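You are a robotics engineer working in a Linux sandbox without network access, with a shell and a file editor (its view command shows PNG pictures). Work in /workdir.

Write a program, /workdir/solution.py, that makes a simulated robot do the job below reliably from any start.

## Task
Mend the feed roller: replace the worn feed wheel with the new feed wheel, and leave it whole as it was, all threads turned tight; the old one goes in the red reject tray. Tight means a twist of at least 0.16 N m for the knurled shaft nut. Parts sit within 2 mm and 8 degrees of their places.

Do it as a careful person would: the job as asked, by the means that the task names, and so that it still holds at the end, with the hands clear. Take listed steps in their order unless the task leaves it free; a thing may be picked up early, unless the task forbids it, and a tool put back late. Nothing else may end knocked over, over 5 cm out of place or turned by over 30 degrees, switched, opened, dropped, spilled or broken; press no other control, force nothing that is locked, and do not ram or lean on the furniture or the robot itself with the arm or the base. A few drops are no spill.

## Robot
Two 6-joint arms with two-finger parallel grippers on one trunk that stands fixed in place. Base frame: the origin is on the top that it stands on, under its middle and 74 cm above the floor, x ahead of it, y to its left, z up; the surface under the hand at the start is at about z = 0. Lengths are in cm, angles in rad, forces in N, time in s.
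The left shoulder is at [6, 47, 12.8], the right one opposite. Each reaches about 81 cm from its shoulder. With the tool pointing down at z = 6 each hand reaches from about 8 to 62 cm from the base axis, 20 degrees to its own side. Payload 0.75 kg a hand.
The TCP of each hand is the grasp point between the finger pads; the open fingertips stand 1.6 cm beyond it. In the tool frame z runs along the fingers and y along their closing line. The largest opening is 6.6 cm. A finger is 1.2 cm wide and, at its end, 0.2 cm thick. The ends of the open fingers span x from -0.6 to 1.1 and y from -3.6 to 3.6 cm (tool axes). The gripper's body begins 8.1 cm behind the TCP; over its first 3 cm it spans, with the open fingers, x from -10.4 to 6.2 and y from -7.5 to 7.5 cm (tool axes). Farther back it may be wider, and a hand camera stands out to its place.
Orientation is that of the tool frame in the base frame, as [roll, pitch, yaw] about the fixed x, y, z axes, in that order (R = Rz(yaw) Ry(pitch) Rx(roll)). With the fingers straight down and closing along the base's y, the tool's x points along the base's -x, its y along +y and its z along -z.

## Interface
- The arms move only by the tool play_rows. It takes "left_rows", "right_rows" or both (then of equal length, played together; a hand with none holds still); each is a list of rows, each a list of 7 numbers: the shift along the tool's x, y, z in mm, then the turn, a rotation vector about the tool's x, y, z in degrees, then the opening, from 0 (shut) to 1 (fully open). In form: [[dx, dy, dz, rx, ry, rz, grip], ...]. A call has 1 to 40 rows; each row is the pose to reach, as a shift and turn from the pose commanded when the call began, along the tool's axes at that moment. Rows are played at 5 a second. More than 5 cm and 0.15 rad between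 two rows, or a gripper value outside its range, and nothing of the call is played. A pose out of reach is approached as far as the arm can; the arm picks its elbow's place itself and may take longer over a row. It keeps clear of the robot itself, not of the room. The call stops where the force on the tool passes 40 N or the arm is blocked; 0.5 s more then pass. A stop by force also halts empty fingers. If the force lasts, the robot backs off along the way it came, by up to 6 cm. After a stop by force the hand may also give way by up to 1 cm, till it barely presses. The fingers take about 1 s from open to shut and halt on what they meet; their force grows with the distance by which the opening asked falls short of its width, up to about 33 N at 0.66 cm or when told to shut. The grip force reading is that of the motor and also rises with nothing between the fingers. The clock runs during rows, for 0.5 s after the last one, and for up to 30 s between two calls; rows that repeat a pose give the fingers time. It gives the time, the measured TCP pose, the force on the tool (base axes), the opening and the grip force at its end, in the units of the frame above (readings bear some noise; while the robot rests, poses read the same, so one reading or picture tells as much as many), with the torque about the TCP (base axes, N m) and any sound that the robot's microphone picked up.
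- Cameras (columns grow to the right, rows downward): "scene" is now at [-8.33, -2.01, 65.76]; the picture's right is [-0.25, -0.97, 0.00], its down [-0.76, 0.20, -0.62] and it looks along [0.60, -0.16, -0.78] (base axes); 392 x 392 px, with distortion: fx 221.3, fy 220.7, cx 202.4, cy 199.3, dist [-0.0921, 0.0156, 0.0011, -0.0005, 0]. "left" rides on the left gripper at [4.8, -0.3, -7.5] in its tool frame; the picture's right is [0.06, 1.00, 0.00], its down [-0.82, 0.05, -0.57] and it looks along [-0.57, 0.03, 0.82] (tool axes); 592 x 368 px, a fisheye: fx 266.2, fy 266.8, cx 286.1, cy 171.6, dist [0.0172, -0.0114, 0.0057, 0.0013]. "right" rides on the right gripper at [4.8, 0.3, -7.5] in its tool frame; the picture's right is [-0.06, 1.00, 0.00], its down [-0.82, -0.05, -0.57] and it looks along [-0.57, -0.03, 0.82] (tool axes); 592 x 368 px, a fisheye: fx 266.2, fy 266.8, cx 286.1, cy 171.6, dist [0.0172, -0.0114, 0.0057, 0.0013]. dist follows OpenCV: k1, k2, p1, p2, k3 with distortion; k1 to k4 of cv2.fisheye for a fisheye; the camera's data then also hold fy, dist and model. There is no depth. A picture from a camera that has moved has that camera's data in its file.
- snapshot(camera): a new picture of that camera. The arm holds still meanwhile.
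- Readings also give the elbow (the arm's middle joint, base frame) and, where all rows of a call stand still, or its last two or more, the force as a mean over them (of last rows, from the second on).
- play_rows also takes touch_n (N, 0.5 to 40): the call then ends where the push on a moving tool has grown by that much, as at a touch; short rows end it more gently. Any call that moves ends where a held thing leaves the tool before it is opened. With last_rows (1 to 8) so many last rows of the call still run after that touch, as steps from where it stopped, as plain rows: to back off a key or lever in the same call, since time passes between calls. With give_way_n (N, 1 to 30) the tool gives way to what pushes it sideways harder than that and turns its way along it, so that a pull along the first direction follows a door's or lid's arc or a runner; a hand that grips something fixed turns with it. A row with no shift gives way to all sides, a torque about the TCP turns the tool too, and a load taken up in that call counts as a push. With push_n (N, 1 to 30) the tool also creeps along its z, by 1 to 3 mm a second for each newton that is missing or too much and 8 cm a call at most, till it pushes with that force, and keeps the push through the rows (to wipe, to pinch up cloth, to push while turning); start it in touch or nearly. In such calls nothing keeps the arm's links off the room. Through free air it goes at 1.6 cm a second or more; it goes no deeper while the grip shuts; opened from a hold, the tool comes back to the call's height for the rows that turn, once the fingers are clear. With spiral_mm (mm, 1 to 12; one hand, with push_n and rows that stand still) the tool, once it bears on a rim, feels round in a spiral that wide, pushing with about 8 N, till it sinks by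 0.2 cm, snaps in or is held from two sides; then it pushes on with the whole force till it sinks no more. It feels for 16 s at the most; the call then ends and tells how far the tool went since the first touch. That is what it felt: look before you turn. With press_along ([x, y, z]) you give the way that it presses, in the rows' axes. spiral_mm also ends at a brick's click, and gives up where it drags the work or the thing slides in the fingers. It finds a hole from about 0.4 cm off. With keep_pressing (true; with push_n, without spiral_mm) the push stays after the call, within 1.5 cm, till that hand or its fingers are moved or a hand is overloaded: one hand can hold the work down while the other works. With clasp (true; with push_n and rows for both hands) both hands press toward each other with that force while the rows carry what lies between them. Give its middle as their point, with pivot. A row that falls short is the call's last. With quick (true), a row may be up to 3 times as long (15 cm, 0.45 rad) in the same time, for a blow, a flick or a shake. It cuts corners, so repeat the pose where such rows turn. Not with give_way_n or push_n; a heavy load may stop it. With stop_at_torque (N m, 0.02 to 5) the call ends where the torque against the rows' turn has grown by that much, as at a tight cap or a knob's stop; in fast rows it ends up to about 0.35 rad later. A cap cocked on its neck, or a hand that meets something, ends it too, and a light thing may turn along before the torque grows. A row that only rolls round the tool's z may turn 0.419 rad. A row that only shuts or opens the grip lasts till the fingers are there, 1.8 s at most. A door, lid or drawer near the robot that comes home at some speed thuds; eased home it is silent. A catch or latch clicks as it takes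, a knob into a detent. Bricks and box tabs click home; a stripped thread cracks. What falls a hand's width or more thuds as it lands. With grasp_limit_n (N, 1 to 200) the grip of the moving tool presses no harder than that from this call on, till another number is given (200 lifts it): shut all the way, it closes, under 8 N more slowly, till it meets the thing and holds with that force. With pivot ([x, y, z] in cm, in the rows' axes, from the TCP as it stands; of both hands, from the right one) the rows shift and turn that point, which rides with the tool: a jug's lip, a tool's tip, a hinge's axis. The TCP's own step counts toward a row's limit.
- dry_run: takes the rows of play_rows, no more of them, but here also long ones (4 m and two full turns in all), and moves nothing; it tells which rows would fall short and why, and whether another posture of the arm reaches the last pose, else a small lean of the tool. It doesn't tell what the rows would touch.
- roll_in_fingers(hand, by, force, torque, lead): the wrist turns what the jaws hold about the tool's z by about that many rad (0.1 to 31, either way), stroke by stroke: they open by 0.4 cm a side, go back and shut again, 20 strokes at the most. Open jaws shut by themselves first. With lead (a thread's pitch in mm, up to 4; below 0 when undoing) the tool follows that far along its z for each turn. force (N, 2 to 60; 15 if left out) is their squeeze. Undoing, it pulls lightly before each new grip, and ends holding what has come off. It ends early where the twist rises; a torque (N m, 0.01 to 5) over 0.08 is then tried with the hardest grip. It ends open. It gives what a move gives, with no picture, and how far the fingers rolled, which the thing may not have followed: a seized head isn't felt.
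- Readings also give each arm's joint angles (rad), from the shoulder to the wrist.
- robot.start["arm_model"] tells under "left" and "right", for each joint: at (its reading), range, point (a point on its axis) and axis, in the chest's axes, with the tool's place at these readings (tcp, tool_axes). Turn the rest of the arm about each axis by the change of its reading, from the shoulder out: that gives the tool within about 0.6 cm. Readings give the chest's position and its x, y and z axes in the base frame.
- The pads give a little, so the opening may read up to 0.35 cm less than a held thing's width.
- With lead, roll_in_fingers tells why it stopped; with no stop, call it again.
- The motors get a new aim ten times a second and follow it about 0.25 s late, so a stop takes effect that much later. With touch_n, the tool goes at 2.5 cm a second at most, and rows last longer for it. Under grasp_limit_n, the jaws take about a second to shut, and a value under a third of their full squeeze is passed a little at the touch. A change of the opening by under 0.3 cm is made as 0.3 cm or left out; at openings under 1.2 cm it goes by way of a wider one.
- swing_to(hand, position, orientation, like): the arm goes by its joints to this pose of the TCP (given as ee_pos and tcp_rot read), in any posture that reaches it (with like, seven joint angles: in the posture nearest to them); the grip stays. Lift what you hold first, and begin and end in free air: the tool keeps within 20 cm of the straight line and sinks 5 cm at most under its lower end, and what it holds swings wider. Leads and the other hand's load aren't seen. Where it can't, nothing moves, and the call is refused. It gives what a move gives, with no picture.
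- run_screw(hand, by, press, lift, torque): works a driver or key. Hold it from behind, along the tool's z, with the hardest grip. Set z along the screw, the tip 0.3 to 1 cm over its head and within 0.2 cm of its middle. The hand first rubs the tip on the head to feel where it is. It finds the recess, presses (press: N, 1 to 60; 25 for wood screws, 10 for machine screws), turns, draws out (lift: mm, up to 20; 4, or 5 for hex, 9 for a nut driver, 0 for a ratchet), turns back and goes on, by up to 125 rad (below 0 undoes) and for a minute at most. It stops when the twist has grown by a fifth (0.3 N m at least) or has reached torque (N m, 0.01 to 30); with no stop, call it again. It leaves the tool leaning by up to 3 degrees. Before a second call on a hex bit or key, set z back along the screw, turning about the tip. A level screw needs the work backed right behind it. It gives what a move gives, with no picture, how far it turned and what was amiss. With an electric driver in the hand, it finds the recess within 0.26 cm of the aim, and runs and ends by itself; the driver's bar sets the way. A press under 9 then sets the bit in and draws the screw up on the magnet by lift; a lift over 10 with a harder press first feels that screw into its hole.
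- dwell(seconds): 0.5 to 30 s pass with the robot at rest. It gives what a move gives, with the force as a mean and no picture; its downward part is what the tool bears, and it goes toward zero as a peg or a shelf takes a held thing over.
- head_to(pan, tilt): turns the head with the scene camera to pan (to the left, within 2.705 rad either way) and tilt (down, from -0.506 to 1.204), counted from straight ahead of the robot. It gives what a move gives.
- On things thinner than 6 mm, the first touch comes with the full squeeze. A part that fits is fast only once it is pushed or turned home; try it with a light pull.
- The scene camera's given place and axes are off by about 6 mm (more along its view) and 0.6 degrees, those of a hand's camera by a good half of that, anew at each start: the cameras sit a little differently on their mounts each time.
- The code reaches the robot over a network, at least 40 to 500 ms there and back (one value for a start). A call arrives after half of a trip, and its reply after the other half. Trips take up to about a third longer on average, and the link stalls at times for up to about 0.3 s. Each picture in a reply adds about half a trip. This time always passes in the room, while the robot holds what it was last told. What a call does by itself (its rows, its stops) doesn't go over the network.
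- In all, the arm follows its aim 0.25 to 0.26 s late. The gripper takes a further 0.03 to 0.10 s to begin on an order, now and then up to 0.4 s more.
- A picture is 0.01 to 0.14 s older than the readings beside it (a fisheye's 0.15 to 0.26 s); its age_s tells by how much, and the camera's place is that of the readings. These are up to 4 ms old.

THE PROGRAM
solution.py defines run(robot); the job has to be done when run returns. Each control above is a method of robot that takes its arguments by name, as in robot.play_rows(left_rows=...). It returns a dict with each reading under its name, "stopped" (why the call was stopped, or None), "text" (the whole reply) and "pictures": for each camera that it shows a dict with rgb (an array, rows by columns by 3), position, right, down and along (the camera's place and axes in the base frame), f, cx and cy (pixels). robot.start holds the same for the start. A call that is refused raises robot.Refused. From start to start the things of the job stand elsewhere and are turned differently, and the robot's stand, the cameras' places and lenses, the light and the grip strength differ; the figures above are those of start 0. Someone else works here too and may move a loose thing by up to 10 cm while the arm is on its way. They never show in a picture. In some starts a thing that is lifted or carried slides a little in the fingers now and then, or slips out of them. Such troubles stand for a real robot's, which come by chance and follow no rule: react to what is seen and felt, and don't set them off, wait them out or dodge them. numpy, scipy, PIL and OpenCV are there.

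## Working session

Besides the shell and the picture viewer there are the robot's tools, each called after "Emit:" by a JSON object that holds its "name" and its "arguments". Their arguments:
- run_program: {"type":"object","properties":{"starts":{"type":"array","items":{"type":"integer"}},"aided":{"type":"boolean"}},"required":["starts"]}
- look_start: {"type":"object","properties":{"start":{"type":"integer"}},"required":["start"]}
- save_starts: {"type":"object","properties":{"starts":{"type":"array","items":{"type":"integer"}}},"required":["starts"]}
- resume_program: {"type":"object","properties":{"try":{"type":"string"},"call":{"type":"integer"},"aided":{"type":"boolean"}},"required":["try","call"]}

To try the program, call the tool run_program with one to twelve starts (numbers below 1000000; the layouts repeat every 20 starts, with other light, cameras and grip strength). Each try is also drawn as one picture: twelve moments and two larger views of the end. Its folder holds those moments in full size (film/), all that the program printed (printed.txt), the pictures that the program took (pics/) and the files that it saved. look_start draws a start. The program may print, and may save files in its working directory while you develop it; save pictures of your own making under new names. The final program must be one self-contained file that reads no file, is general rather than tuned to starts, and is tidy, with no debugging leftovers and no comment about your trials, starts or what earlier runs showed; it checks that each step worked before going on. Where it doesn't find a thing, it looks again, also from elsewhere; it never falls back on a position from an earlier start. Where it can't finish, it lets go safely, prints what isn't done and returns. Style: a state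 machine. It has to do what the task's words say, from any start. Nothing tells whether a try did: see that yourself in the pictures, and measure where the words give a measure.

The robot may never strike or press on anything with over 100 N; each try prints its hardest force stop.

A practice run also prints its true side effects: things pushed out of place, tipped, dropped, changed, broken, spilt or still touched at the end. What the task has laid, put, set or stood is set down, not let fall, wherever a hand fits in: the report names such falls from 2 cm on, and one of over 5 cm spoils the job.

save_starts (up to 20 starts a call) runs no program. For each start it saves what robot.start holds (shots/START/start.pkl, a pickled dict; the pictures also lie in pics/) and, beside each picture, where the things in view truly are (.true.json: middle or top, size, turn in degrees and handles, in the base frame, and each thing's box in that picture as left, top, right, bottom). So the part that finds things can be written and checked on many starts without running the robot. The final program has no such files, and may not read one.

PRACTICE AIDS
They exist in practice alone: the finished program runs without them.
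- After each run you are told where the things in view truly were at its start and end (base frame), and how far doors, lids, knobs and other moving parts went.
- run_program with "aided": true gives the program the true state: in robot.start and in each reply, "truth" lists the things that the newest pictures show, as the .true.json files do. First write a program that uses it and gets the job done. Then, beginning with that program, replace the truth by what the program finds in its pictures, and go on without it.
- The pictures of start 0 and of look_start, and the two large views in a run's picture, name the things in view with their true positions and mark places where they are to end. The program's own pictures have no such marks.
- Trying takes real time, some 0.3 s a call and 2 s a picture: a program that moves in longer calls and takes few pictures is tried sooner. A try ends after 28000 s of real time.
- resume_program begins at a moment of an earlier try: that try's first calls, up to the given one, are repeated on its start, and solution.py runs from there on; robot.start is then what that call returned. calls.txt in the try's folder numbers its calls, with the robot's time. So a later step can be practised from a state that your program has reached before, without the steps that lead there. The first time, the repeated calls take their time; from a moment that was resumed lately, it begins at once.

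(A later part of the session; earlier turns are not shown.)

```bash
cd /workdir && cat src/e_scene.py && cat dev/z_dev.py && cat dev/lg.py
```

```text
# ---------------------------------------------------------------- what is known of the workplace


class Setback(Exception):
    """A step did not work."""


class Where(Enum):
    SEATED = auto()     # in its place on the shaft
    HANGING = auto()    # on the shaft, but not home
    HAND = auto()
    BENCH = auto()      # flat on the bench
    ASTRAY = auto()     # leaning, on its edge or on something else
    TRAY = auto()
    LOST = auto()       # to be looked for, first where it was last


@dataclass(eq=False)
class Thing:
    kind: Kind
    where: Where
    seat: float = None          # the height of its middle on the shaft
    place: np.ndarray = None

    def __str__(self):
        return "the " + self.kind.name

    @property
    def lying(self):
        return self.where in (Where.BENCH, Where.ASTRAY, Where.TRAY)


class Scene:
    """Keeps track of the roller, its parts, the tray and the free bench, from the hand's pictures."""

    def __init__(self, arm):
        self.arm = arm
        self.calibration = Calibration(arm)
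        self.bench = Bench()
        self.stack = [Thing(kind, Where.SEATED, seat) for kind, seat in STACK]
        self.worn = Thing(WORN_WHEEL, Where.LOST)
        self.tray = Thing(TRAY, Where.LOST)
        self.things = [self.tray, self.worn, *self.stack]
        self.tight = True

    @property
    def roller(self):
        return self.calibration.roller

    def on_shaft(self, height):
        return self.roller @ upright(0, 0, height)

    def column(self):
        """The shaft's solids and those of the parts that are seated on it."""
        return SHAFT + [solid.raised(part.seat) for part in self.things if part.where is Where.SEATED
                        for solid in part.kind.solids]

    def lying_parts(self, apart_from=None):
        return [(part.place, part.kind.solids) for part in self.things
                if part.lying and part not in (self.tray, apart_from)]

    def in_tray(self, place):
        return self.tray.lying and encloses(self.tray.place, TRAY_WALLS.bore, place[:3, 3])

    def floor_under(self, place):
        floors = [solid.top for solid in BASE if encloses(self.roller, solid.outline, place[:3, 3])]
        return TRAY_FLOOR if self.in_tray(place) else max(floors, default=0.0)

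    # ------------------------------------------------------------ the roller

    def sight_fingers(self, picture):
        """Fits the open fingers in a picture and takes the fit into the calibration."""
        bare = copy.copy(picture)
        bare.hidden = 0 * picture.hidden
        fit = fit_edges(bare, finger_edges(picture.width), inv(self.arm.mount),
                        (0.35, 0.35, 0.45, 0.006, 0.006, 0.006), (24, 20, 14, 8, 5, 3, 2))
        if fit.support > 0.75:
            self.calibration.add(fit)

    def find_roller(self, pictures):
        """Begins the calibration with the picture that shows the roller best, and tells whether one does."""
        self.calibration = calibration = Calibration(self.arm)
        for picture in pictures:
            self.sight_fingers(picture)
        edges = only(("blue", "orange"), BASE + self.column())
        fits = [(fit_edges(picture, edges, inv(picture.camera) @ place @ upright(0, 0, 0, yaw),
                           (1.5, 1.5, 1.5, 0.05, 0.05, 0.2), (14, 10, 6, 4, 2, 2)), picture)
                for picture in map(self.arm.placed, pictures)
                for place in spot(picture, ROLLER_ZONES, 0, least=0.1, most=2)
                for yaw in np.radians(np.arange(-90, 90, 30))]
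        fits = [(fit, picture) for fit, picture in fits if fit.support > 0.4 and fit.count > 35]
        if fits:
            fit, picture = max(fits, key=lambda entry: entry[0].count * entry[0].support)
            found = picture.camera @ fit.pose
            calibration.origin = upright(*found[:2, 3], 0, yaw_of(found))
            calibration.add(fit, picture.joints)
        return bool(fits)

    def sight_roller(self, picture, reaches=(4, 3, 2)):
        """Fits the roller in a picture and takes the fit into the calibration."""
        guess, solids = inv(picture.camera) @ self.roller, BASE + self.column()
        spread = np.array([1, 1, 1, 0.03, 0.03, 0.04]) * reaches[0] / 16
        fit = fit_edges(picture, only(("blue", "orange"), solids), guess, spread, reaches)
        fit = fit_edges(picture, only(("blue", "orange", "any"), solids), guess, spread, (2, 2), fit.pose)
        seen = fit.support > 0.4 and fit.count > 30
        if seen:
            self.calibration.add(fit, picture.joints)
        return seen

    def find_worn(self, pictures):
        """Finds the wheel whose tread has lost its colour; the new wheel then takes its place in the stack."""
        def orange(picture, seat):
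            towards = unit((picture.camera - self.roller)[:3, 3] * (1, 1, 0))
            tread = circuit(disc(2.45), seat - 0.2)
            points = self.roller[:3, 3] + tread[tread @ towards > 2]
            return picture.paint_at("orange", apply(inv(picture.camera), points))
        shown = {wheel: np.mean([orange(self.arm.placed(picture), wheel.seat) for picture in pictures])
                 for wheel in self.stack if wheel.kind is WHEEL}
        spare = min(shown, key=shown.get)
        if shown[spare] > 0.5 * np.median(list(shown.values())):
            raise Setback("no wheel on the roller looks worn")
        spare.where, self.worn.where, self.worn.seat = Where.LOST, Where.SEATED, spare.seat
        for part in self.things:
            if part.where is Where.SEATED:
                part.place = self.on_shaft(part.seat)

    def find_on_shaft(self, picture, part):
        """Looks for a part at its seat and on the steps of the shaft, and tells whether it is there."""
        kind = part.kind
        self.sight_roller(picture)
        self.arm.placed(picture)
        fits = [fit_thing(picture, kind, inv(picture.camera) @ self.on_shaft(height), (0.1, 0.1, 0.3, 0.03, 0.03),
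                          others=[solid.raised(-height) for solid in SHAFT])
                for height in [part.seat] + [level + kind.half for level in STEPS if level > part.seat]]
        found = kind.best_of(picture, fits)
        if found is None:
            return False
        home = abs(found[2, 3] - part.seat) < 0.35 and (self.tight or kind is not NUT)
        part.place = self.on_shaft(part.seat if home else found[2, 3])
        part.where = Where.SEATED if home else Where.HANGING
        return True

    # ------------------------------------------------------------ the loose things

    def take_in(self, picture):
        """Maps the bench that a picture shows, and notes which things are no longer where they lay."""
        self.bench.carve(picture)
        for thing in self.things:
            if thing.lying and thing.kind.absence(picture, inv(picture.camera) @ thing.place) > thing.kind.gone:
                thing.where = Where.LOST

    def without_others(self, picture, thing):
        return picture.hiding([(self.roller, self.column()), *self.lying_parts(thing)])

    def leads(self, picture, thing):
        """The places within reach where a picture may show a thing, the likeliest first."""
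        picture, kind = self.without_others(picture, thing), thing.kind
        places = spot_flat(picture, kind) + (spot_lumps(picture, kind) if kind.round else [])
        return [place for place in places if 9 < norm((place[:3, 3] - self.arm.kinematics.shoulder)[:2]) < 76]

    def guess(self, pictures, thing):
        """Notes where some pictures show a thing best, as the place to look for it."""
        fits = [(fit_near(picture, thing.kind, lead), picture) for picture in pictures
                for lead in spot_flat(self.without_others(picture, thing), thing.kind)]
        if fits:
            fit, picture = max(fits, key=lambda entry: entry[0].count * entry[0].support)
            thing.place = picture.camera @ fit.pose

    def recognise(self, picture, thing, near):
        """Looks for a thing about a place, flat or else tilted, and tells whether it is there."""
        kind = thing.kind
        leads = [(lead, self.floor_under(lead)) for lead in self.leads(picture, thing)
                 if apart(lead, near) < kind.radius + 3]
        picture = self.without_others(picture, thing)
        guesses = [upright(*picture.on_ray(lead[:3, 3], floor + kind.half), yaw_of(lead)) for lead, floor in leads]
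        found = kind.best_of(picture, [fit_near(picture, kind, guess) for guess in guesses])
        if found is None and kind.round:
            found = kind.best_of(picture, [fit for lead, floor in leads[:3]
                                           for fit in fit_tilted(picture, kind, lead[:3, 3], floor)])
        return self.note(thing, found)

    def confirm(self, picture, part):
        """Measures a part where it is thought to lie, and tells whether it is there."""
        picture = self.without_others(picture, part)
        return self.note(part, part.kind.best_of(picture, [fit_near(picture, part.kind, part.place)]))

    def note(self, thing, place):
        if place is None:
            thing.where = Where.LOST
            return False
        flat = tilt_of(place) < FLAT
        thing.place = upright(*place[:3, 3], yaw_of(place)) if flat else place
        if thing is self.worn and self.in_tray(place):
            thing.where = Where.TRAY
        else:
            thing.where = Where.BENCH if flat and self.floor_under(place) == 0 else Where.ASTRAY
        return True

    # ------------------------------------------------------------ room for the hand

    def surroundings(self, taken=None):
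        """The bench with the known things on it, but for a part that is to be taken."""
        things = [(self.roller, BASE + self.column()), *self.lying_parts(taken)]
        if self.tray.lying:
            things.append((self.tray.place, [TRAY_WALLS]))
        return self.bench.showing(things, [] if taken is None else [(taken.place, taken.kind.solids)])

    def roomiest(self, options, width, taken=None):
        """Of some poses of the tool, each with its cost, the one with the most room for its cost."""
        gauge, best, score = self.surroundings(taken).gauge(), None, -math.inf
        for cost, tool in sorted(options, key=lambda option: option[0]):
            if Bench.MARGINS[-1] - cost <= score:
                break
            points = self.arm.kinematics.sweep(tool, width)
            if points is not None and gauge(points) - cost > score:
                best, score = tool, gauge(points) - cost
        if best is None:
            raise Setback("the hand has no room")
        return best

    def parking_spots(self):
        """Free spots of the bench with their costs: those near the roller and far from all else cost least."""
        clear = 2 * CELL * ndimage.distance_transform_edt(self.surroundings().heights < 1)[::4, ::4].ravel()
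        points = self.bench.cells[::4, ::4].reshape(-1, 2)
        reach = norm(points - self.arm.kinematics.shoulder[:2], axis=1)
        costs = 0.03 * norm(points - self.roller[:2, 3], axis=1) + 0.12 * np.maximum(0, 6.5 - clear)
        return [(costs[i], points[i]) for i in np.argsort(costs) if clear[i] > 4 and 22 < reach[i] < 50][:60]

    def tray_spots(self):
        return [(0.1 * abs(along), apply(self.tray.place, (0, along, 0))[:2]) for along in (0, -1.5, 1.5)]



# ================= development harness (not part of the final program)
import pickle as _pk, sys as _s, types as _t, time as _time, traceback as _tb
np.set_printoptions(precision=2, suppress=True, linewidth=200)
_J = {}
def _say(*a):
    if 'out' in _J: print(_J['n'], *a, file=_J['out'], flush=True)
def _truth(kind, near):
    T = _J.get('truth') or []; job = _J['job']
    key = {'nut': 'shaft nut', 'worn feed wheel': 'worn'}.get(kind.name, kind.name)
    c = [t for t in T if key in t['name'] and 'centre' in t and (kind is WORN_WHEEL or 'worn' not in t['name'])]
    if not c or 'base' not in _J: return ''
    rel = inv(job.scene.roller) @ near
    t = min(c, key=lambda t: norm(np.array(t['centre']) - _J['base'] - rel[:3, 3]))
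    return f"err {rel[:3,3] - (np.array(t['centre']) - _J['base'])} yawerr {math.degrees(wrap(yaw_of(rel) - rad(t['yaw'] + 90), kind.period)) if kind.period else 0:.1f} ttilt {t['tilt']}"
def _rel(W):
    rel = inv(_J['job'].scene.roller) @ W
    return f"{rel[:3,3]} yaw {math.degrees(yaw_of(rel)):.1f} tilt {math.degrees(tilt_of(rel)):.1f}"
def _held():
    job = _J['job']; r = job.arm.reply; s = f"F {r['right_wrist_force']} Mz {r['right_moment'][2]} w {r['right_width']} {'STOP' if r['stopped'] else ''}"
    if job.hold is None: return s
    W = job.arm.tool @ job.hold
    return f"part {_rel(W)} {s} {_truth(job.thing.kind, W)}"
def _after(cls, name, f):
    inner = getattr(cls, name)
    def g(self, *a, **k):
        o = inner(self, *a, **k)
        if 'out' in _J: f(self, o, *a, **k)
        return o
    setattr(cls, name, g)
def _fits(kind, o, p, fits):
    top = sorted(fits, key=lambda f: -f.count * f.support)[:2]
    _say('  fits', kind.name, [f'{f.support:.2f}/{f.count}/{f.share:.2f}/L{kind.likeness(p, f.pose):.2f}' for f in top], 'NONE' if o is None else _rel(o) + ' ' + _truth(kind, o))
_after(Kind, 'best_of', _fits)
_after(Calibration, 'add', lambda c, o, fit, joints=None: joints is not None and _say(f'  sight {fit.support:.2f} {fit.count}'))
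_after(Scene, 'sight_roller', lambda s, o, *a: o or _say('  sight FAILED'))
_after(Job, 'measure_hold', lambda j, o, p: _say('  hold', o, j.hold[:3, 3], f'crooked {math.degrees(tilt_of(j.hold)):.1f}', _held()))
_after(Job, 'pass_step', lambda j, o, place, level: _say('  step', level, o, _held()))
_after(Job, 'follows_pull', lambda j, o: _say('  pull', o, _held()))
_after(Job, 'turn_nut', lambda j, o, angle, **k: abs(angle) > 1 and _say('  stroke', o, f'{j.thing.place[2,3]:.2f} j6 {j.arm.joints[5]:.2f}', _held(), _truth(NUT, j.thing.place)))
_after(Arm, 'twist', lambda a, o: _say(f'  twist {o:.3f} j6 {a.joints[5]:.2f} w {a.width}'))
_after(Job, 'shut', lambda j, o: j.state.name in ('FETCH', 'TAKE_OFF') and _say('  shut', _held()))
def _room(s, o, options, width, taken=None):
    k = s.arm.kinematics; cost = [c for c, t in options if t is o][0]
    _say(f"  plan {o[:3,3]} turn {math.degrees(wrap(k.heading(o) - k.bearing(o[:3,3]))):.0f} lean {math.degrees(tilt_of(o)):.0f} cost {cost:.2f} room {s.surroundings(taken).gauge()(k.sweep(o, width)):.2f}")
_after(Scene, 'roomiest', _room)
def _wrap_end():
    inner = Job.end_hold
    def g(self, *a): _say('  end_hold', _held()); return inner(self, *a)
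    Job.end_hold = g
    take = Scene.take_in
    def h(self, p):
        v = {t: t.kind.absence(p, inv(p.camera) @ t.place) for t in self.things if t.lying}
        for t, a in v.items():
            if a > 0.5 * t.kind.gone: _say('  absence', t, f'{a:.2f}', _truth(t.kind, t.place))
        take(self, p)
    Scene.take_in = h
_wrap_end()
class _Rec:
    def __init__(s, robot): s._r = robot; s.start = robot.start; s.Refused = robot.Refused
    def __getattr__(s, name):
        def f(**k):
            o = getattr(s._r, name)(**k); _J['n'] += 1
            if 'truth' in o: _J['truth'] = o['truth']
            job = _J.get('job'); ex = {}
            if job is not None: ex = dict(state=job.state.name, part=job.thing and job.thing.kind.name, hold=job.hold, zeros=job.arm.zeros.copy(), mount=job.arm.mount, roller=job.scene.roller, goal=job.arm.goal.copy(), command=job.arm.command.copy(), width=job.arm.width, joints=job.arm.joints.copy(), things=[(t.kind.name, t.where.name, t.place, t.seat) for t in job.scene.things])
            if o.get('stopped'): _say('  STOP', o['stopped'][:110])
            for x in o:
                if 'sound' in x or 'heard' in x: _say('  SOUND', o[x])
            _J['log'].append((_J['n'], name, k, {x: y for x, y in o.items() if x != 'text' or o.get('stopped')}, ex)); return o
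        return f
class _Pick(_pk.Pickler):
    def persistent_id(s, o):
        if isinstance(o, Kind): return [k for k, v in globals().items() if v is o][0]
        if isinstance(o, _Rec): return 'robot'
        if isinstance(o, (State, Where)): return f'{type(o).__name__}.{o.name}'
class _Unpick(_pk.Unpickler):
    def persistent_load(s, i): return _J['rec'] if i == 'robot' else eval(i)
def run(robot):
    rec = _Rec(robot); _J.clear(); _J.update(n=0, log=[], rec=rec, truth=robot.start.get('truth'), out=open('dev.txt', 'w')); t0 = _time.time(); notes = []
    if RESUME:
        job, _J['n'], b = _Unpick(open(f'/workdir/runs/{RESUME[0]}/ck_{RESUME[1]}.pkl', 'rb')).load()
        if b is not None: _J['base'] = b
    else:
        job = Job(rec); _J['log'].append((0, 'start', {}, robot.start, {}))
    _J['job'] = job; inner = Job.step
    def step(self):
        if 'base' not in _J:
            for t in _J.get('truth') or []:
                if 'shaft nut' in t['name'] and 'centre' in t: _J['base'] = np.r_[t['centre'][:2], 0]
        if self.state.name == 'CHOOSE' or self.state.name in ('RUN_DOWN', 'TIGHTEN'):
            with open(f"ck_{_J['n']}.pkl", 'wb') as f: _Pick(f).dump((self, _J['n'], _J.get('base')))
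        if self.state.name != 'CHOOSE': _say(f"== {self.state.name} {self.thing or ''} t={self.arm.reply['time']} real={_time.time() - t0:.0f}")
        if self.state.name == 'SURVEY': _say('  cal', self.scene.calibration.values.round(3).tolist())
        if STOP and STOP(self): return State.DONE
        last, self.trouble, state = self.trouble, None, self.state
        o = inner(self)
        if self.trouble: _say('!! SETBACK', self.trouble); notes.append(f"{_J['n']}:{state.name}:{self.trouble}")
        self.trouble = self.trouble or last
        return o
    Job.step = step
    try:
        (EXPERIMENT or Job.run)(job)
    except Exception:
        print(_tb.format_exc()[-700:])
    finally:
        Job.step = inner
        print(f"calls {_J['n']} t={job.arm.reply['time']} real={_time.time() - t0:.0f}", *notes, sep='\n  ')
        _pk.dump((_J['log'], None), open('log.pkl', 'wb')); cv2.imwrite('bench.png', np.uint8(255 - 9 * job.scene.bench.heights)); _J.pop('out').close()
RESUME = None; STOP = None; EXPERIMENT = None
_m = _t.ModuleType('sol'); _m.__dict__.update(globals()); _s.modules['sol'] = _m
for _v in list(globals().values()):
    if isinstance(_v, type) and _v.__module__ == __name__: _v.__module__ = 'sol'
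import sys,pickle
L,D=pickle.load(open(f'/workdir/runs/{sys.argv[1]}/log.pkl','rb')); a,b=int(sys.argv[2]),int(sys.argv[3]); key=sys.argv[4] if len(sys.argv)>4 else None
for n,name,k,o,ex in L:
    if a<=n<=b:
        tr=[(t['centre'],t['yaw'],t['tilt']) for t in o.get('truth',[]) if key and key in t['name'] and 'centre' in t]
        print(n,name,len(k.get('right_rows',[])),{x:y for x,y in k.items() if x not in('right_rows','camera','seconds')},o.get('time'),o.get('right_ee_pos'),o.get('right_wrist_force'),o.get('right_moment'),o.get('right_width'),o.get('right_finger_force'),(o.get('stopped') or '')[:200],{x:y for x,y in o.items() if not x.startswith(('left','right','chest','head','time','text','truth','pictures','stopped'))} or '',tr or '')
```

```bash
cd /workdir && cat src/b_vision.py src/c_things.py
```

```text
# ---------------------------------------------------------------- pictures


def soft(value, width):
    return 0.5 + 0.5 * np.tanh(value / (2 * width))


def sample(image, pixels):
    """The image's values at a 2-d array of pixel positions."""
    return cv2.remap(image, pixels.astype(np.float32), None, cv2.INTER_LINEAR, borderMode=cv2.BORDER_REPLICATE)


class Picture:
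    """A picture of the hand's fisheye camera, with colours taken relative to the bench top's."""

    def __init__(self, shot, bench=None):
        self.focal = np.array([shot["f"], shot["fy"]])
        self.middle = np.array([shot["cx"], shot["cy"]])
        self.distortion = np.r_[shot["dist"][::-1], 1.0]
        self.rgb = shot["rgb"].astype(np.float32)
        self.hidden = np.zeros(self.rgb.shape[:2], np.float32)
        log = np.log(cv2.GaussianBlur(self.rgb, (0, 0), 0.7) + 4)
        colour = np.dstack([log[..., 0] - log[..., 1], log[..., 1] - log[..., 2], log.mean(-1)])
        alike = (abs(colour - (WOOD if bench is None else bench)) < (0.13, 0.13, 0.6)).all(-1)
        self.bench = np.median(colour[alike], 0) if alike.sum() > 2000 else WOOD
        red, yellow, light = np.moveaxis(colour - self.bench, -1, 0)
        brown = soft(-light - 0.42, 0.06) * soft(red - yellow - 0.085, 0.015) * soft(0.13 - abs(red - 0.12), 0.02)
        wood = soft(0.11 - abs(red), 0.015) * soft(0.13 - abs(yellow - 0.02), 0.015) * soft(light + 0.9, 0.1)
        self.maps = {name: np.float32(image) for name, image in {
            "blue": soft(-red - yellow - 0.58, 0.06) * soft(light + 1.9, 0.1),
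            "orange": soft(red - 0.28, 0.04) * soft(yellow - 0.2, 0.06),
            "red": soft(red - 0.45, 0.06) * soft(0.2 - yellow, 0.06),
            "gold": soft(0.28 - red, 0.04) * soft(yellow - 0.22, 0.05),
            "black": soft(-light - 0.75, 0.1) * soft(0.06 - red, 0.03) * soft(-yellow, 0.04),
            "grey": soft(light + 0.85, 0.1) * soft(0.05 - red, 0.03) * soft(-yellow - 0.12, 0.03),
            "brown": brown,
            "wood": wood * (1 - brown),
            "dark": -light,
            "any": np.dstack([3 * red, 3 * yellow, 2 * light]),
        }.items()}

    def project(self, points):
        """Pixel positions of points given in the camera's frame."""
        off_axis = np.maximum(np.hypot(points[..., 0], points[..., 1]), 1e-9)
        angle = np.arctan2(off_axis, points[..., 2])
        scale = angle * np.polyval(self.distortion, angle**2) / off_axis
        return self.middle + self.focal * points[..., :2] * scale[..., None]

    def shows(self, pixels):
        """Which pixels lie within the picture and its image circle, and not behind a finger."""
        inside = ((pixels > 4) & (pixels < np.array(self.hidden.shape[::-1]) - 5)).all(-1)
        inside &= norm(pixels - self.middle, axis=-1) < IMAGE_CIRCLE
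        return inside & (sample(self.hidden, pixels.reshape(len(pixels), -1, 2)).reshape(inside.shape) < 0.5)

    def paint_at(self, paint, points):
        """How much of a paint the picture shows at points given in the camera's frame."""
        pixels = self.project(points)
        shown = self.shows(pixels)
        return (sample(self.maps[paint], pixels[None])[0] * shown).sum() / max(shown.sum(), len(points) / 4)

    def hiding(self, things):
        """A copy that leaves out what some solids cover; they are given with their poses."""
        mask = np.zeros(self.hidden.shape, np.uint8)
        for place, solids in things:
            for solid in solids:
                points = apply(inv(self.camera) @ place, solid.rims(1.08))
                pixels = self.project(points[points[:, 2] > 0])
                if len(pixels):
                    cv2.fillConvexPoly(mask, cv2.convexHull(np.int32(pixels)), 1)
        other = copy.copy(self)
        other.hidden = np.maximum(self.hidden, cv2.dilate(mask, np.ones((5, 5))))
        return other

    def on_ray(self, point, height):
        """The point at a height that the picture shows in the same place as another."""
        eye = self.camera[:3, 3]
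        return eye + (point - eye) * (height - eye[2]) / (point[2] - eye[2])

    def edge_strength(self, paint, pixels, normals, offsets):
        """How much the paint falls off along each normal, at offsets half a pixel apart."""
        along = np.arange(offsets[0] - 2.5, offsets[-1] + 2.6, 0.5)
        profile = sample(self.maps[paint], pixels[:, None] + along[:, None] * normals[:, None])
        mean = ndimage.uniform_filter1d(profile, 5, axis=1)
        fall = mean[:, 2:-8] - mean[:, 8:-2]
        return norm(fall, axis=-1) if fall.ndim == 3 else fall

    def find_edges(self, paints, pixels, normals, reach):
        """The distance to the paint's edge along each normal, and whether there is one."""
        offsets = np.arange(-reach, reach + 0.1, 0.5)
        strength = np.zeros((len(pixels), len(offsets)))
        for paint in set(paints):
            rows = paints == paint
            strength[rows] = self.edge_strength(paint, pixels[rows], normals[rows], offsets)
        best = (np.tanh(strength) * np.exp(-0.35 * (offsets / reach) ** 2)).argmax(1)
        distance = offsets[best]
        for _ in range(2):
            across = distance[:, None] + np.arange(-3, 3.1, 0.5)
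            colours = sample(self.rgb, pixels[:, None] + across[..., None] * normals[:, None])
            inner, change = colours[:, :3].mean(1), colours[:, -3:].mean(1) - colours[:, :3].mean(1)
            share = ((colours - inner[:, None]) * change[:, None]).sum(-1) / ((change**2).sum(-1) + 1e-6)[:, None]
            distance = distance + np.clip(0.5 * (0.5 - share[:, 2:-2]).sum(1), -1.5, 1.5)
        return distance, strength[np.arange(len(best)), best] > 0.35


WOOD = np.array([0.11, 0.27, 4.9])
IMAGE_CIRCLE = 280

# ---------------------------------------------------------------- shapes, and fitting them to pictures

ANGLES = np.arange(720) * math.pi / 360


def disc(radius):
    return np.full(len(ANGLES), float(radius))


def polygon(distances, first=0.0):
    """The radius in each direction of a polygon whose sides face evenly spaced directions."""
    facing = first + np.arange(len(distances)) * 2 * math.pi / len(distances)
    return (np.array(distances) / np.maximum(np.cos(ANGLES[:, None] - facing), 1e-6)).min(1)


def encloses(place, radii, points):
    """Which points lie within an outline that stands at a place, as seen from above."""
    offset = points[..., :2] - place[:2, 3]
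    direction = wrap(np.arctan2(offset[..., 1], offset[..., 0]) - yaw_of(place))
    return norm(offset, axis=-1) < radii[np.rint(direction * 360 / math.pi).astype(int)]


def circuit(radii, height):
    """An outline's points at a height."""
    return np.stack([radii * np.cos(ANGLES), radii * np.sin(ANGLES), np.full(len(ANGLES), height)], 1)


def trace(radii, count):
    """Evenly spaced points and their tangents along an outline, leaving out its corners."""
    line = circuit(radii, 0.0)
    ahead, behind = np.roll(line, -2, 0) - line, line - np.roll(line, 2, 0)
    length = np.cumsum(norm(ahead, axis=1))
    chosen = np.searchsorted(length, (np.arange(count) + 0.5) * length[-1] / max(count, 1))
    chosen = chosen[(unit(ahead) * unit(behind)).sum(1)[chosen] > 0.9]
    return line[chosen], unit(ahead + behind)[chosen]


class Solid:
    """An upright piece of one paint, with an outline and perhaps a bore."""

    def __init__(self, outline, bottom, top, paint, bore=None, rounding=0.0, counts=(48, 32)):
        self.outline, self.bottom, self.top, self.paint = outline, bottom, top, paint
        self.bore = disc(0) if bore is None else bore
        points, tangents, inward, radius = [], [], [], []
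        for radii, count, curve in ((outline, counts[0], rounding), (self.bore, counts[1] * (bore is not None), 0)):
            line, along = trace(radii, count)
            for height, side in ((top, UP), (bottom, -UP)):
                points.append(line + height * UP)
                tangents.append(along)
                inward.append(-curve * (np.cross(along, UP) + side))
                radius.append(np.full(len(line), curve))
        self.points, self.tangents, self.inward, self.radius = map(np.concatenate, (points, tangents, inward, radius))

    def raised(self, height):
        other = copy.copy(self)
        other.bottom, other.top, other.points = self.bottom + height, self.top + height, self.points + height * UP
        return other

    def rims(self, scale):
        return np.vstack([circuit(scale * self.outline, height)[::10] for height in (self.bottom, self.top)])

    def hit(self, eye, rays):
        """How far each ray goes from the eye till it meets the piece."""
        heights = np.linspace(self.top, self.bottom, 12)
        distance = (heights - eye[2]) / np.where(abs(rays[:, 2:]) < 1e-6, 1e-6, rays[:, 2:])
        x, y = eye[0] + distance * rays[:, :1], eye[1] + distance * rays[:, 1:2]
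        direction = np.rint(np.arctan2(y, x) * 360 / math.pi).astype(int)
        radius = np.hypot(x, y)
        inside = (radius < self.outline[direction]) & (radius >= self.bore[direction]) & (distance > 0)
        return np.where(inside, distance, np.inf).min(1)


def visible_edges(solids, eye, others=()):
    """The rim points where the eye sees one paint end: places, outward normals and paints.
    The other solids only hide and border."""
    owner = np.concatenate([np.full(len(s.points), i) for i, s in enumerate(solids)])
    points, tangents, inward, radius = (np.concatenate([getattr(s, name) for s in solids])
                                        for name in ("points", "tangents", "inward", "radius"))
    solids = [*solids, *others]
    paints = np.array([s.paint for s in solids] + [""])
    distance = norm(points - eye, axis=1)
    normals = unit(np.cross(tangents, points - eye))

    def met(offset):
        rays = unit(points - eye + offset * distance[:, None] * normals)
        hits = np.array([s.hit(eye, rays) for s in solids])
        return np.where(np.isfinite(hits.min(0)), hits.argmin(0), -1), hits.min(0)
    (left, left_depth), (right, right_depth) = met(0.006), met(-0.006)
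    keep = ((left == owner) | (right == owner)) & (paints[left] != paints[right])
    keep &= np.minimum(left_depth, right_depth) > distance - 0.5
    normals *= np.where(left == owner, -1, 1)[:, None]
    keep &= met(0.001)[0] != owner
    return (points + inward + radius[:, None] * normals)[keep], normals[keep], paints[owner[keep]]


@dataclass
class Fit:
    """A thing's pose in the camera's frame, and how well the edges pin it down."""
    pose: np.ndarray
    information: np.ndarray
    count: int = 0          # edge points found
    support: float = 0.0    # their share of those in view
    share: float = 0.0      # their share of all


def fit_edges(picture, edges, guess, spread, reaches=(10, 6, 4, 2, 2), start=None):
    """Moves a model from a guessed pose till its edges lie on the picture's. `edges` gives them for
    a place of the eye; `spread` says how far the guess may be off along the model's six axes."""
    current = guess if start is None else start
    prior = np.diag(1 / np.array(spread) ** 2)
    for reach in reaches:
        points, normals, paints = edges(inv(current)[:3, 3])
        total = len(points)
        if total > 0:
            shown = picture.shows(picture.project(apply(current, points)))
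            points, normals, paints = points[shown], normals[shown], paints[shown]
        if len(points) < 12:
            return Fit(current, np.zeros((6, 6)))
        pixels = picture.project(apply(current, points))
        slopes = np.stack([1e4 * (picture.project(apply(current, points + 1e-4 * axis)) - pixels)
                           for axis in np.eye(3)], -1)
        along = unit(np.einsum("nij,nj->ni", slopes, np.cross(normals, points - inv(current)[:3, 3])))
        across = np.stack([along[:, 1], -along[:, 0]], 1)
        across *= np.sign(np.einsum("ni,nij,nj->n", across, slopes, normals))[:, None]
        distance, found = picture.find_edges(paints, pixels, across, reach)
        gradient = np.einsum("ni,nij->nj", across, slopes)
        jacobian = np.c_[gradient, np.cross(points, gradient)]
        step = np.zeros(6)
        for scale in reach / np.array([2, 4, 6, 8]) + 0.25:
            weight = found / (1 + ((distance - jacobian @ step) / scale) ** 2) ** 2 / (0.5 + reach / 4) ** 2
            information = jacobian.T @ (jacobian * weight[:, None])
            step = np.linalg.solve(information + prior,
                                   jacobian.T @ (weight * distance) - prior @ step_between(guess, current))
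        current = moved(current, step)
    close = found & (abs(distance - jacobian @ step) < np.maximum(0.7, 0.04 * norm(gradient, axis=1)))
    return Fit(current, information, int(close.sum()), close.mean(), close.sum() / total)


# ---------------------------------------------------------------- the things of the job


@dataclass
class Zone:
    """A ring at some height of a thing that shows a paint, or that does not."""
    paint: str
    height: float
    inner: np.ndarray
    outer: np.ndarray
    wanted: bool = True


@dataclass(eq=False)
class Kind:
    """A sort of thing, modelled about its middle."""
    name: str
    solids: list
    zones: list
    width: float = 0.0          # across the place where it is gripped
    tips: float = 0.0           # height of the gripping fingertips above its foot
    key: np.ndarray = None      # the bore, where that has to line up with the shaft
    period: float = 0.0         # the turn after which it fits the shaft again
    repeat: float = 0.0         # the turn from one of its teeth to the next
    round: bool = True
    gone: float = 0.6           # the share of bare bench in its place that shows it to be gone

    @property
    def half(self):
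        return max(solid.top for solid in self.solids)

    @property
    def radius(self):
        return max(solid.outline.max() for solid in self.solids)

    def height_at(self, tilt):
        """How high its middle is above what it stands on, when it is tilted."""
        return self.solids[0].outline.max() * math.sin(tilt) + self.half * math.cos(tilt)

    def absence(self, picture, seen):
        """How much bare bench a picture shows where it would be at a pose in the camera's frame."""
        return picture.paint_at("wood", apply(seen, self.solids[0].rims(0.82)))

    def likeness(self, picture, seen):
        """How well the colours agree with such a pose."""
        face, side = self.zones[0], np.sign(inv(seen)[2, 3])
        points = circuit((face.inner + face.outer) / 2, side * face.height)[::15]
        return min(1.0, 1.5 * picture.paint_at(face.paint, apply(seen, points))) * (1 - self.absence(picture, seen))**2

    def best_of(self, picture, fits):
        """The best of some fits as a pose in the base frame, or None if none of them convinces."""
        fits = [fit for fit in fits if fit.support > 0.45 and fit.count >= 14 and (self.round or fit.share > 0.5)
                and self.likeness(picture, fit.pose) > 0.3]
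        return picture.camera @ max(fits, key=lambda fit: fit.count * fit.support).pose if fits else None


def ring(paint, height, inner, outer, wanted=True):
    return Zone(paint, height, disc(inner), disc(outer), wanted)


def toothed(count, root, tip, first):
    flank = np.clip((1 - abs(wrap(ANGLES - first, 2 * math.pi / count)) * count / math.pi) / 0.84, 0, 1)
    return root + (tip - root) * flank**2.1


HEXAGON = polygon([0.89] * 6, rad(30))
DOUBLE_D = np.minimum(disc(0.81), polygon([9, 0.6, 9, 0.6]))
HUB = Solid(disc(1.71), -1.2, 1.2, "any", counts=(40, 0))

WHEEL = Kind("feed wheel", [Solid(disc(2.495), -1.12, 1.12, "orange", disc(1.71), 0.12, (64, 0)), HUB],
             [ring("orange", 1.2, 1.85, 2.3), ring("grey", 1.2, 1.15, 1.6), ring("orange", 0, 3.4, 4, False)],
             width=5.0, tips=0.75, key=HEXAGON, period=rad(60))
WORN_WHEEL = Kind("worn feed wheel", [Solid(disc(2.45), -1.13, 1.13, "brown", disc(1.71), counts=(0, 0)), HUB],
                  [ring("brown", 1.2, 1.85, 2.25), ring("grey", 1.2, 1.15, 1.6)], width=4.9, tips=0.9)
SPACER = Kind("spacer", [Solid(disc(1.5), -0.8, 0.8, "dark", disc(1.06), 0.08, (48, 16))],
              [ring("black", 0.8, 1.1, 1.45), ring("black", 0, 2.1, 2.6, False), ring("grey", 0.8, 0.7, 1.0, False)],
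              width=3.0, tips=0.45)
BEARING = Kind("bearing", [Solid(disc(1.75), -0.55, 0.55, "any", disc(1.5), counts=(0, 0)),
                           Solid(disc(1.5), -0.55, 0.55, "dark", disc(1.04), counts=(48, 36)),
                           Solid(disc(1.04), -0.55, 0.55, "any", disc(0.78), counts=(0, 0))],
               [ring("black", 0.55, 1.12, 1.42), ring("black", 0.55, 1.6, 2.2, False),
                ring("wood", 0.55, 0.8, 1.7, False), ring("black", 0.55, 0.75, 0.95, False)],
               width=3.5, tips=0.2)
SPROCKET = Kind("sprocket", [Solid(toothed(14, 2.33, 2.76, rad(2.2)), -0.8, -0.35, "dark", DOUBLE_D, counts=(150, 0)),
                             Solid(disc(1.5), -0.35, 0.8, "dark", DOUBLE_D, counts=(0, 0))],
                [ring("black", 0, 1.1, 2.1), ring("black", -0.6, 3.1, 3.6, False)],
                width=3.0, tips=0.75, key=DOUBLE_D, period=math.pi, repeat=2 * math.pi / 14)
NUT = Kind("nut", [Solid(disc(1.5), -0.7, 0.7, "any", disc(0.51), 0.075, (48, 16))],
           [ring("gold", 0.7, 0.7, 1.3), ring("gold", 0, 2.1, 2.6, False)], width=3.0, tips=0.4)

TRAY_SIDES = polygon([5.0, 6.5, 5.0, 6.5])
TRAY_WALLS = Solid(TRAY_SIDES, -1.5, 1.5, "red", TRAY_SIDES - 0.6, counts=(0, 0))
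TRAY_FLOOR = 0.4
TRAY = Kind("reject tray", [Solid(TRAY_SIDES, -1.5, 1.5, "red", counts=(80, 0))],
            [Zone("red", 1.5, disc(0), TRAY_SIDES - 0.5), Zone("red", 0, TRAY_SIDES + 1.5, TRAY_SIDES + 3, False)],
            round=False, gone=0.25)

# The roller, about the foot of its shaft: the fixed pieces, and the parts with the heights of their middles.
BASE = [Solid(polygon([3.95, 4.45, 3.95, 4.45]), 0, 1.2, "blue", rounding=0.2, counts=(64, 0)),
        Solid(polygon([1.175, 6.665, 1.175, 6.665]), 0, 0.83, "blue", rounding=0.05, counts=(80, 0))]
SHAFT = [Solid(disc(2.3), 1.2, 3.3, "blue", counts=(0, 0)),
         Solid(disc(1.75), 3.3, 4.4, "grey", counts=(0, 0)),
         Solid(disc(0.9), 4.4, 14.7, "grey", counts=(0, 0)),
         Solid(disc(0.72), 14.7, 17.45, "grey", counts=(0, 0)),
         Solid(disc(0.4), 17.45, 18.4, "grey", counts=(0, 0))]
STACK = [(WHEEL, 5.6), (SPACER, 7.6), (WHEEL, 9.6), (SPACER, 11.6), (WHEEL, 13.6), (BEARING, 15.4),
         (SPROCKET, 16.8), (NUT, 18.3)]
ROLLER_ZONES = [ring("blue", 1.2, 2.8, 3.8), ring("wood", 9.6, 0, 1.8, False), ring("black", 16.4, 0, 2.4)]
SHAFT_TOP = 18.4
STEPS = (SHAFT_TOP, 17.45, 15.85, 14.75)    # the tops of the shaft's thread, flats, round and hexagon
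PITCH = 0.15
FLAT = rad(6)       # the greatest tilt of a thing that counts as lying flat


def only(paints, solids):
    """The edges of these solids that bound one of these paints."""
    def edges(eye):
        points, normals, found = visible_edges(solids, eye)
        keep = np.isin(found, paints)
        return points[keep], normals[keep], found[keep]
    return edges


def fit_thing(picture, kind, guess, spread, reaches=(8, 5, 3, 2, 2), others=()):
    """Fits a thing near a guessed pose in the camera's frame; the other solids are given in its own."""
    turns = np.linspace(-0.5, 0.5, 5)[1:] * kind.repeat if kind.repeat else [0.0]
    spread = (*spread, 0.2 if kind.repeat or not kind.round else 0.01)
    fits = [fit_edges(picture, lambda eye: visible_edges(kind.solids, eye, others),
                      guess @ upright(0, 0, 0, turn), spread, reaches) for turn in turns]
    return max(fits, key=lambda fit: fit.count)


def keyed(picture, kind, seen):
    """A pose in the camera's frame, turned about its axis to the way the bore is seen to lie."""
    if kind.key is None:
        return seen
    turns = np.arange(0, kind.period - 1e-6, kind.repeat or rad(1))
    rim, tangents = trace(kind.key, 60)
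    strength = []
    for turn in turns:
        frame = seen @ upright(0, 0, kind.half, turn)
        pixels = picture.project(apply(frame, rim))
        along = unit(picture.project(apply(frame, rim + 0.01 * tangents)) - pixels)
        strength.append(np.tanh(picture.edge_strength("any", pixels, along[:, ::-1] * (1, -1), np.zeros(1))).mean())
    if kind.repeat:
        turn = turns[np.argmax(strength)]
    else:
        peak = np.maximum(np.array(strength) - np.percentile(strength, 70), 0) ** 2
        turn = np.angle((peak * np.exp(2j * math.pi * turns / kind.period)).sum()) * kind.period / (2 * math.pi)
    return seen @ upright(0, 0, 0, wrap(turn, kind.period))


def fit_near(picture, kind, guess):
    """Fits a thing near a guessed pose in the base frame; one that lies flat is kept so."""
    seen = inv(picture.camera) @ guess
    flat = (0.6, 0.6, 0.004 * norm(seen[:3, 3]) + 0.05, 0.008, 0.008)
    spread = flat if tilt_of(guess) < FLAT else (0.4, 0.4, 0.4, 0.1, 0.1)
    return fit_thing(picture, kind, seen, spread, (10, 7, 4, 3, 2, 2))


def fit_tilted(picture, kind, point, floor):
    """Fits a part that leans or stands on its edge where the picture shows a point."""
    fits = []
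    for tilt in np.radians([25, 55, 90]):
        middle = picture.on_ray(point, floor + kind.height_at(tilt))
        for toward in np.radians(np.arange(0, 180 if tilt > 1.5 else 360, 45)):
            guess = pose(middle, (tilt * math.cos(toward), tilt * math.sin(toward), 0))
            fit = fit_thing(picture, kind, inv(picture.camera) @ guess, (0.8, 0.8, 0.8, 0.3, 0.3), (12, 8, 5, 3, 2))
            place = picture.camera @ fit.pose
            if -0.6 < place[2, 3] - floor - kind.height_at(tilt_of(place)) < 1.8:
                fits.append(fit)
    return fits


# ---------------------------------------------------------------- the bench

CELL = 0.25
CORNER = np.array([0.0, -70.0])
GRID = CORNER + CELL * np.stack(np.meshgrid(np.arange(300), np.arange(380), indexing="ij"), -1)


def bench_pixels(picture, height, every=1):
    """Where the picture shows the bench's cells, taken at a height."""
    cells = GRID[::every, ::every]
    return picture.project(apply(inv(picture.camera), np.dstack([cells, np.full(cells.shape[:2], height)])))


def spot(picture, zones, height, yaws=(0.0,), least=0.2, most=4):
    """The likeliest poses of a thing whose middle is at this height, best first."""
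    scores = np.ones((len(yaws), *GRID.shape[:2]), np.float32)
    for zone in zones:
        pixels = bench_pixels(picture, height + zone.height)
        seen = np.float32(picture.shows(pixels))
        shown = sample(picture.maps[zone.paint], pixels)
        shown = (shown if zone.wanted else 1 - shown) * seen
        span = CELL * np.arange(-int(zone.outer.max() / CELL), int(zone.outer.max() / CELL) + 1)
        radius, direction = np.hypot(span[:, None], span), np.arctan2(span, span[:, None])
        for score, yaw in zip(scores, yaws):
            index = np.rint(wrap(direction - yaw) * 360 / math.pi).astype(int)
            kernel = np.float32((radius >= zone.inner[index]) & (radius <= zone.outer[index]))
            kernel /= kernel.sum()
            covered = cv2.filter2D(seen, -1, kernel, borderType=cv2.BORDER_CONSTANT)
            matched = cv2.filter2D(shown, -1, kernel, borderType=cv2.BORDER_CONSTANT)
            score *= matched / np.maximum(covered, 0.6 if zone.wanted else 0.3)
    best, places = scores.max(0), []
    while len(places) < most and best.max() > least:
        cell = np.unravel_index(best.argmax(), best.shape)
        places.append(upright(*GRID[cell], height, yaws[scores[:, cell[0], cell[1]].argmax()]))
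        best[norm(GRID - GRID[cell], axis=-1) < 3] = 0
    return places


def spot_flat(picture, kind):
    return spot(picture, kind.zones, kind.half, (0.0,) if kind.round else np.radians(np.arange(0, 180, 15)))


def spot_lumps(picture, kind):
    """Places where something no bigger than a part has bare bench about it."""
    zones = [ring("wood", 0, 0, 0.8 * kind.radius, False), ring("wood", 0, kind.radius + 1, kind.radius + 2)]
    return spot(picture, zones, kind.half, least=0.3, most=3)


class Bench:
    """How high things may stand on the bench: a place is known free where wood was seen behind it."""
    LEVELS = (24, 20, 16, 13, 10, 8, 6, 4.5, 3, 1.5, 0)
    UNSEEN = 28.0
    MARGINS = (0.0, 0.5, 1.0, 1.5, 2.0)

    def __init__(self):
        self.cells = GRID[::2, ::2]
        self.heights = np.full(self.cells.shape[:2], self.UNSEEN, np.float32)

    def carve(self, picture):
        bare = cv2.erode(cv2.medianBlur(picture.maps["wood"], 5), np.ones((3, 3)))
        for level in self.LEVELS:
            if level < picture.camera[2, 3] - 6:
                pixels = bench_pixels(picture, level, 2)
                free = picture.shows(pixels) & (sample(bare, pixels) > 0.6)
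                self.heights[free] = np.minimum(self.heights[free], level)

    def block(self, place):
        self.heights[encloses(place, disc(4), self.cells)] = 4

    def showing(self, things, gone=()):
        """A copy on which known things take the place of what was seen about them; those gone leave none."""
        other = copy.deepcopy(self)
        for place, solids in (*things, *gone):
            other.heights[encloses(place, np.max([solid.outline for solid in solids], 0) + 1, self.cells)] = 0
        for place, solids in things:
            for solid in solids:
                covered = encloses(place, solid.outline, self.cells) & ~encloses(place, solid.bore, self.cells)
                other.heights[covered] = np.maximum(other.heights[covered], place[2, 3] + solid.top)
        return other

    def gauge(self):
        """A function that tells how far points stay clear, up to the widest margin."""
        grown = np.array([cv2.dilate(self.heights, cv2.getStructuringElement(cv2.MORPH_ELLIPSE, (2 * k + 1,) * 2))
                          for k in range(len(self.MARGINS))])
        grown = np.where(grown > 0, grown + np.minimum(self.MARGINS, 1.0)[:, None, None], -1)

        def room(points):
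            row, column = np.clip(np.rint((points[:, :2] - CORNER) / (2 * CELL)).astype(int),
                                  0, np.array(self.heights.shape) - 1).T
            touching = (points[:, 2] < grown[:, row, column]).sum(1)
            if touching[0]:
                return -math.inf
            return 0.5 * (touching[1:] == 0).sum() - 0.4 * math.tanh(touching.sum() / 200)
        return room
```

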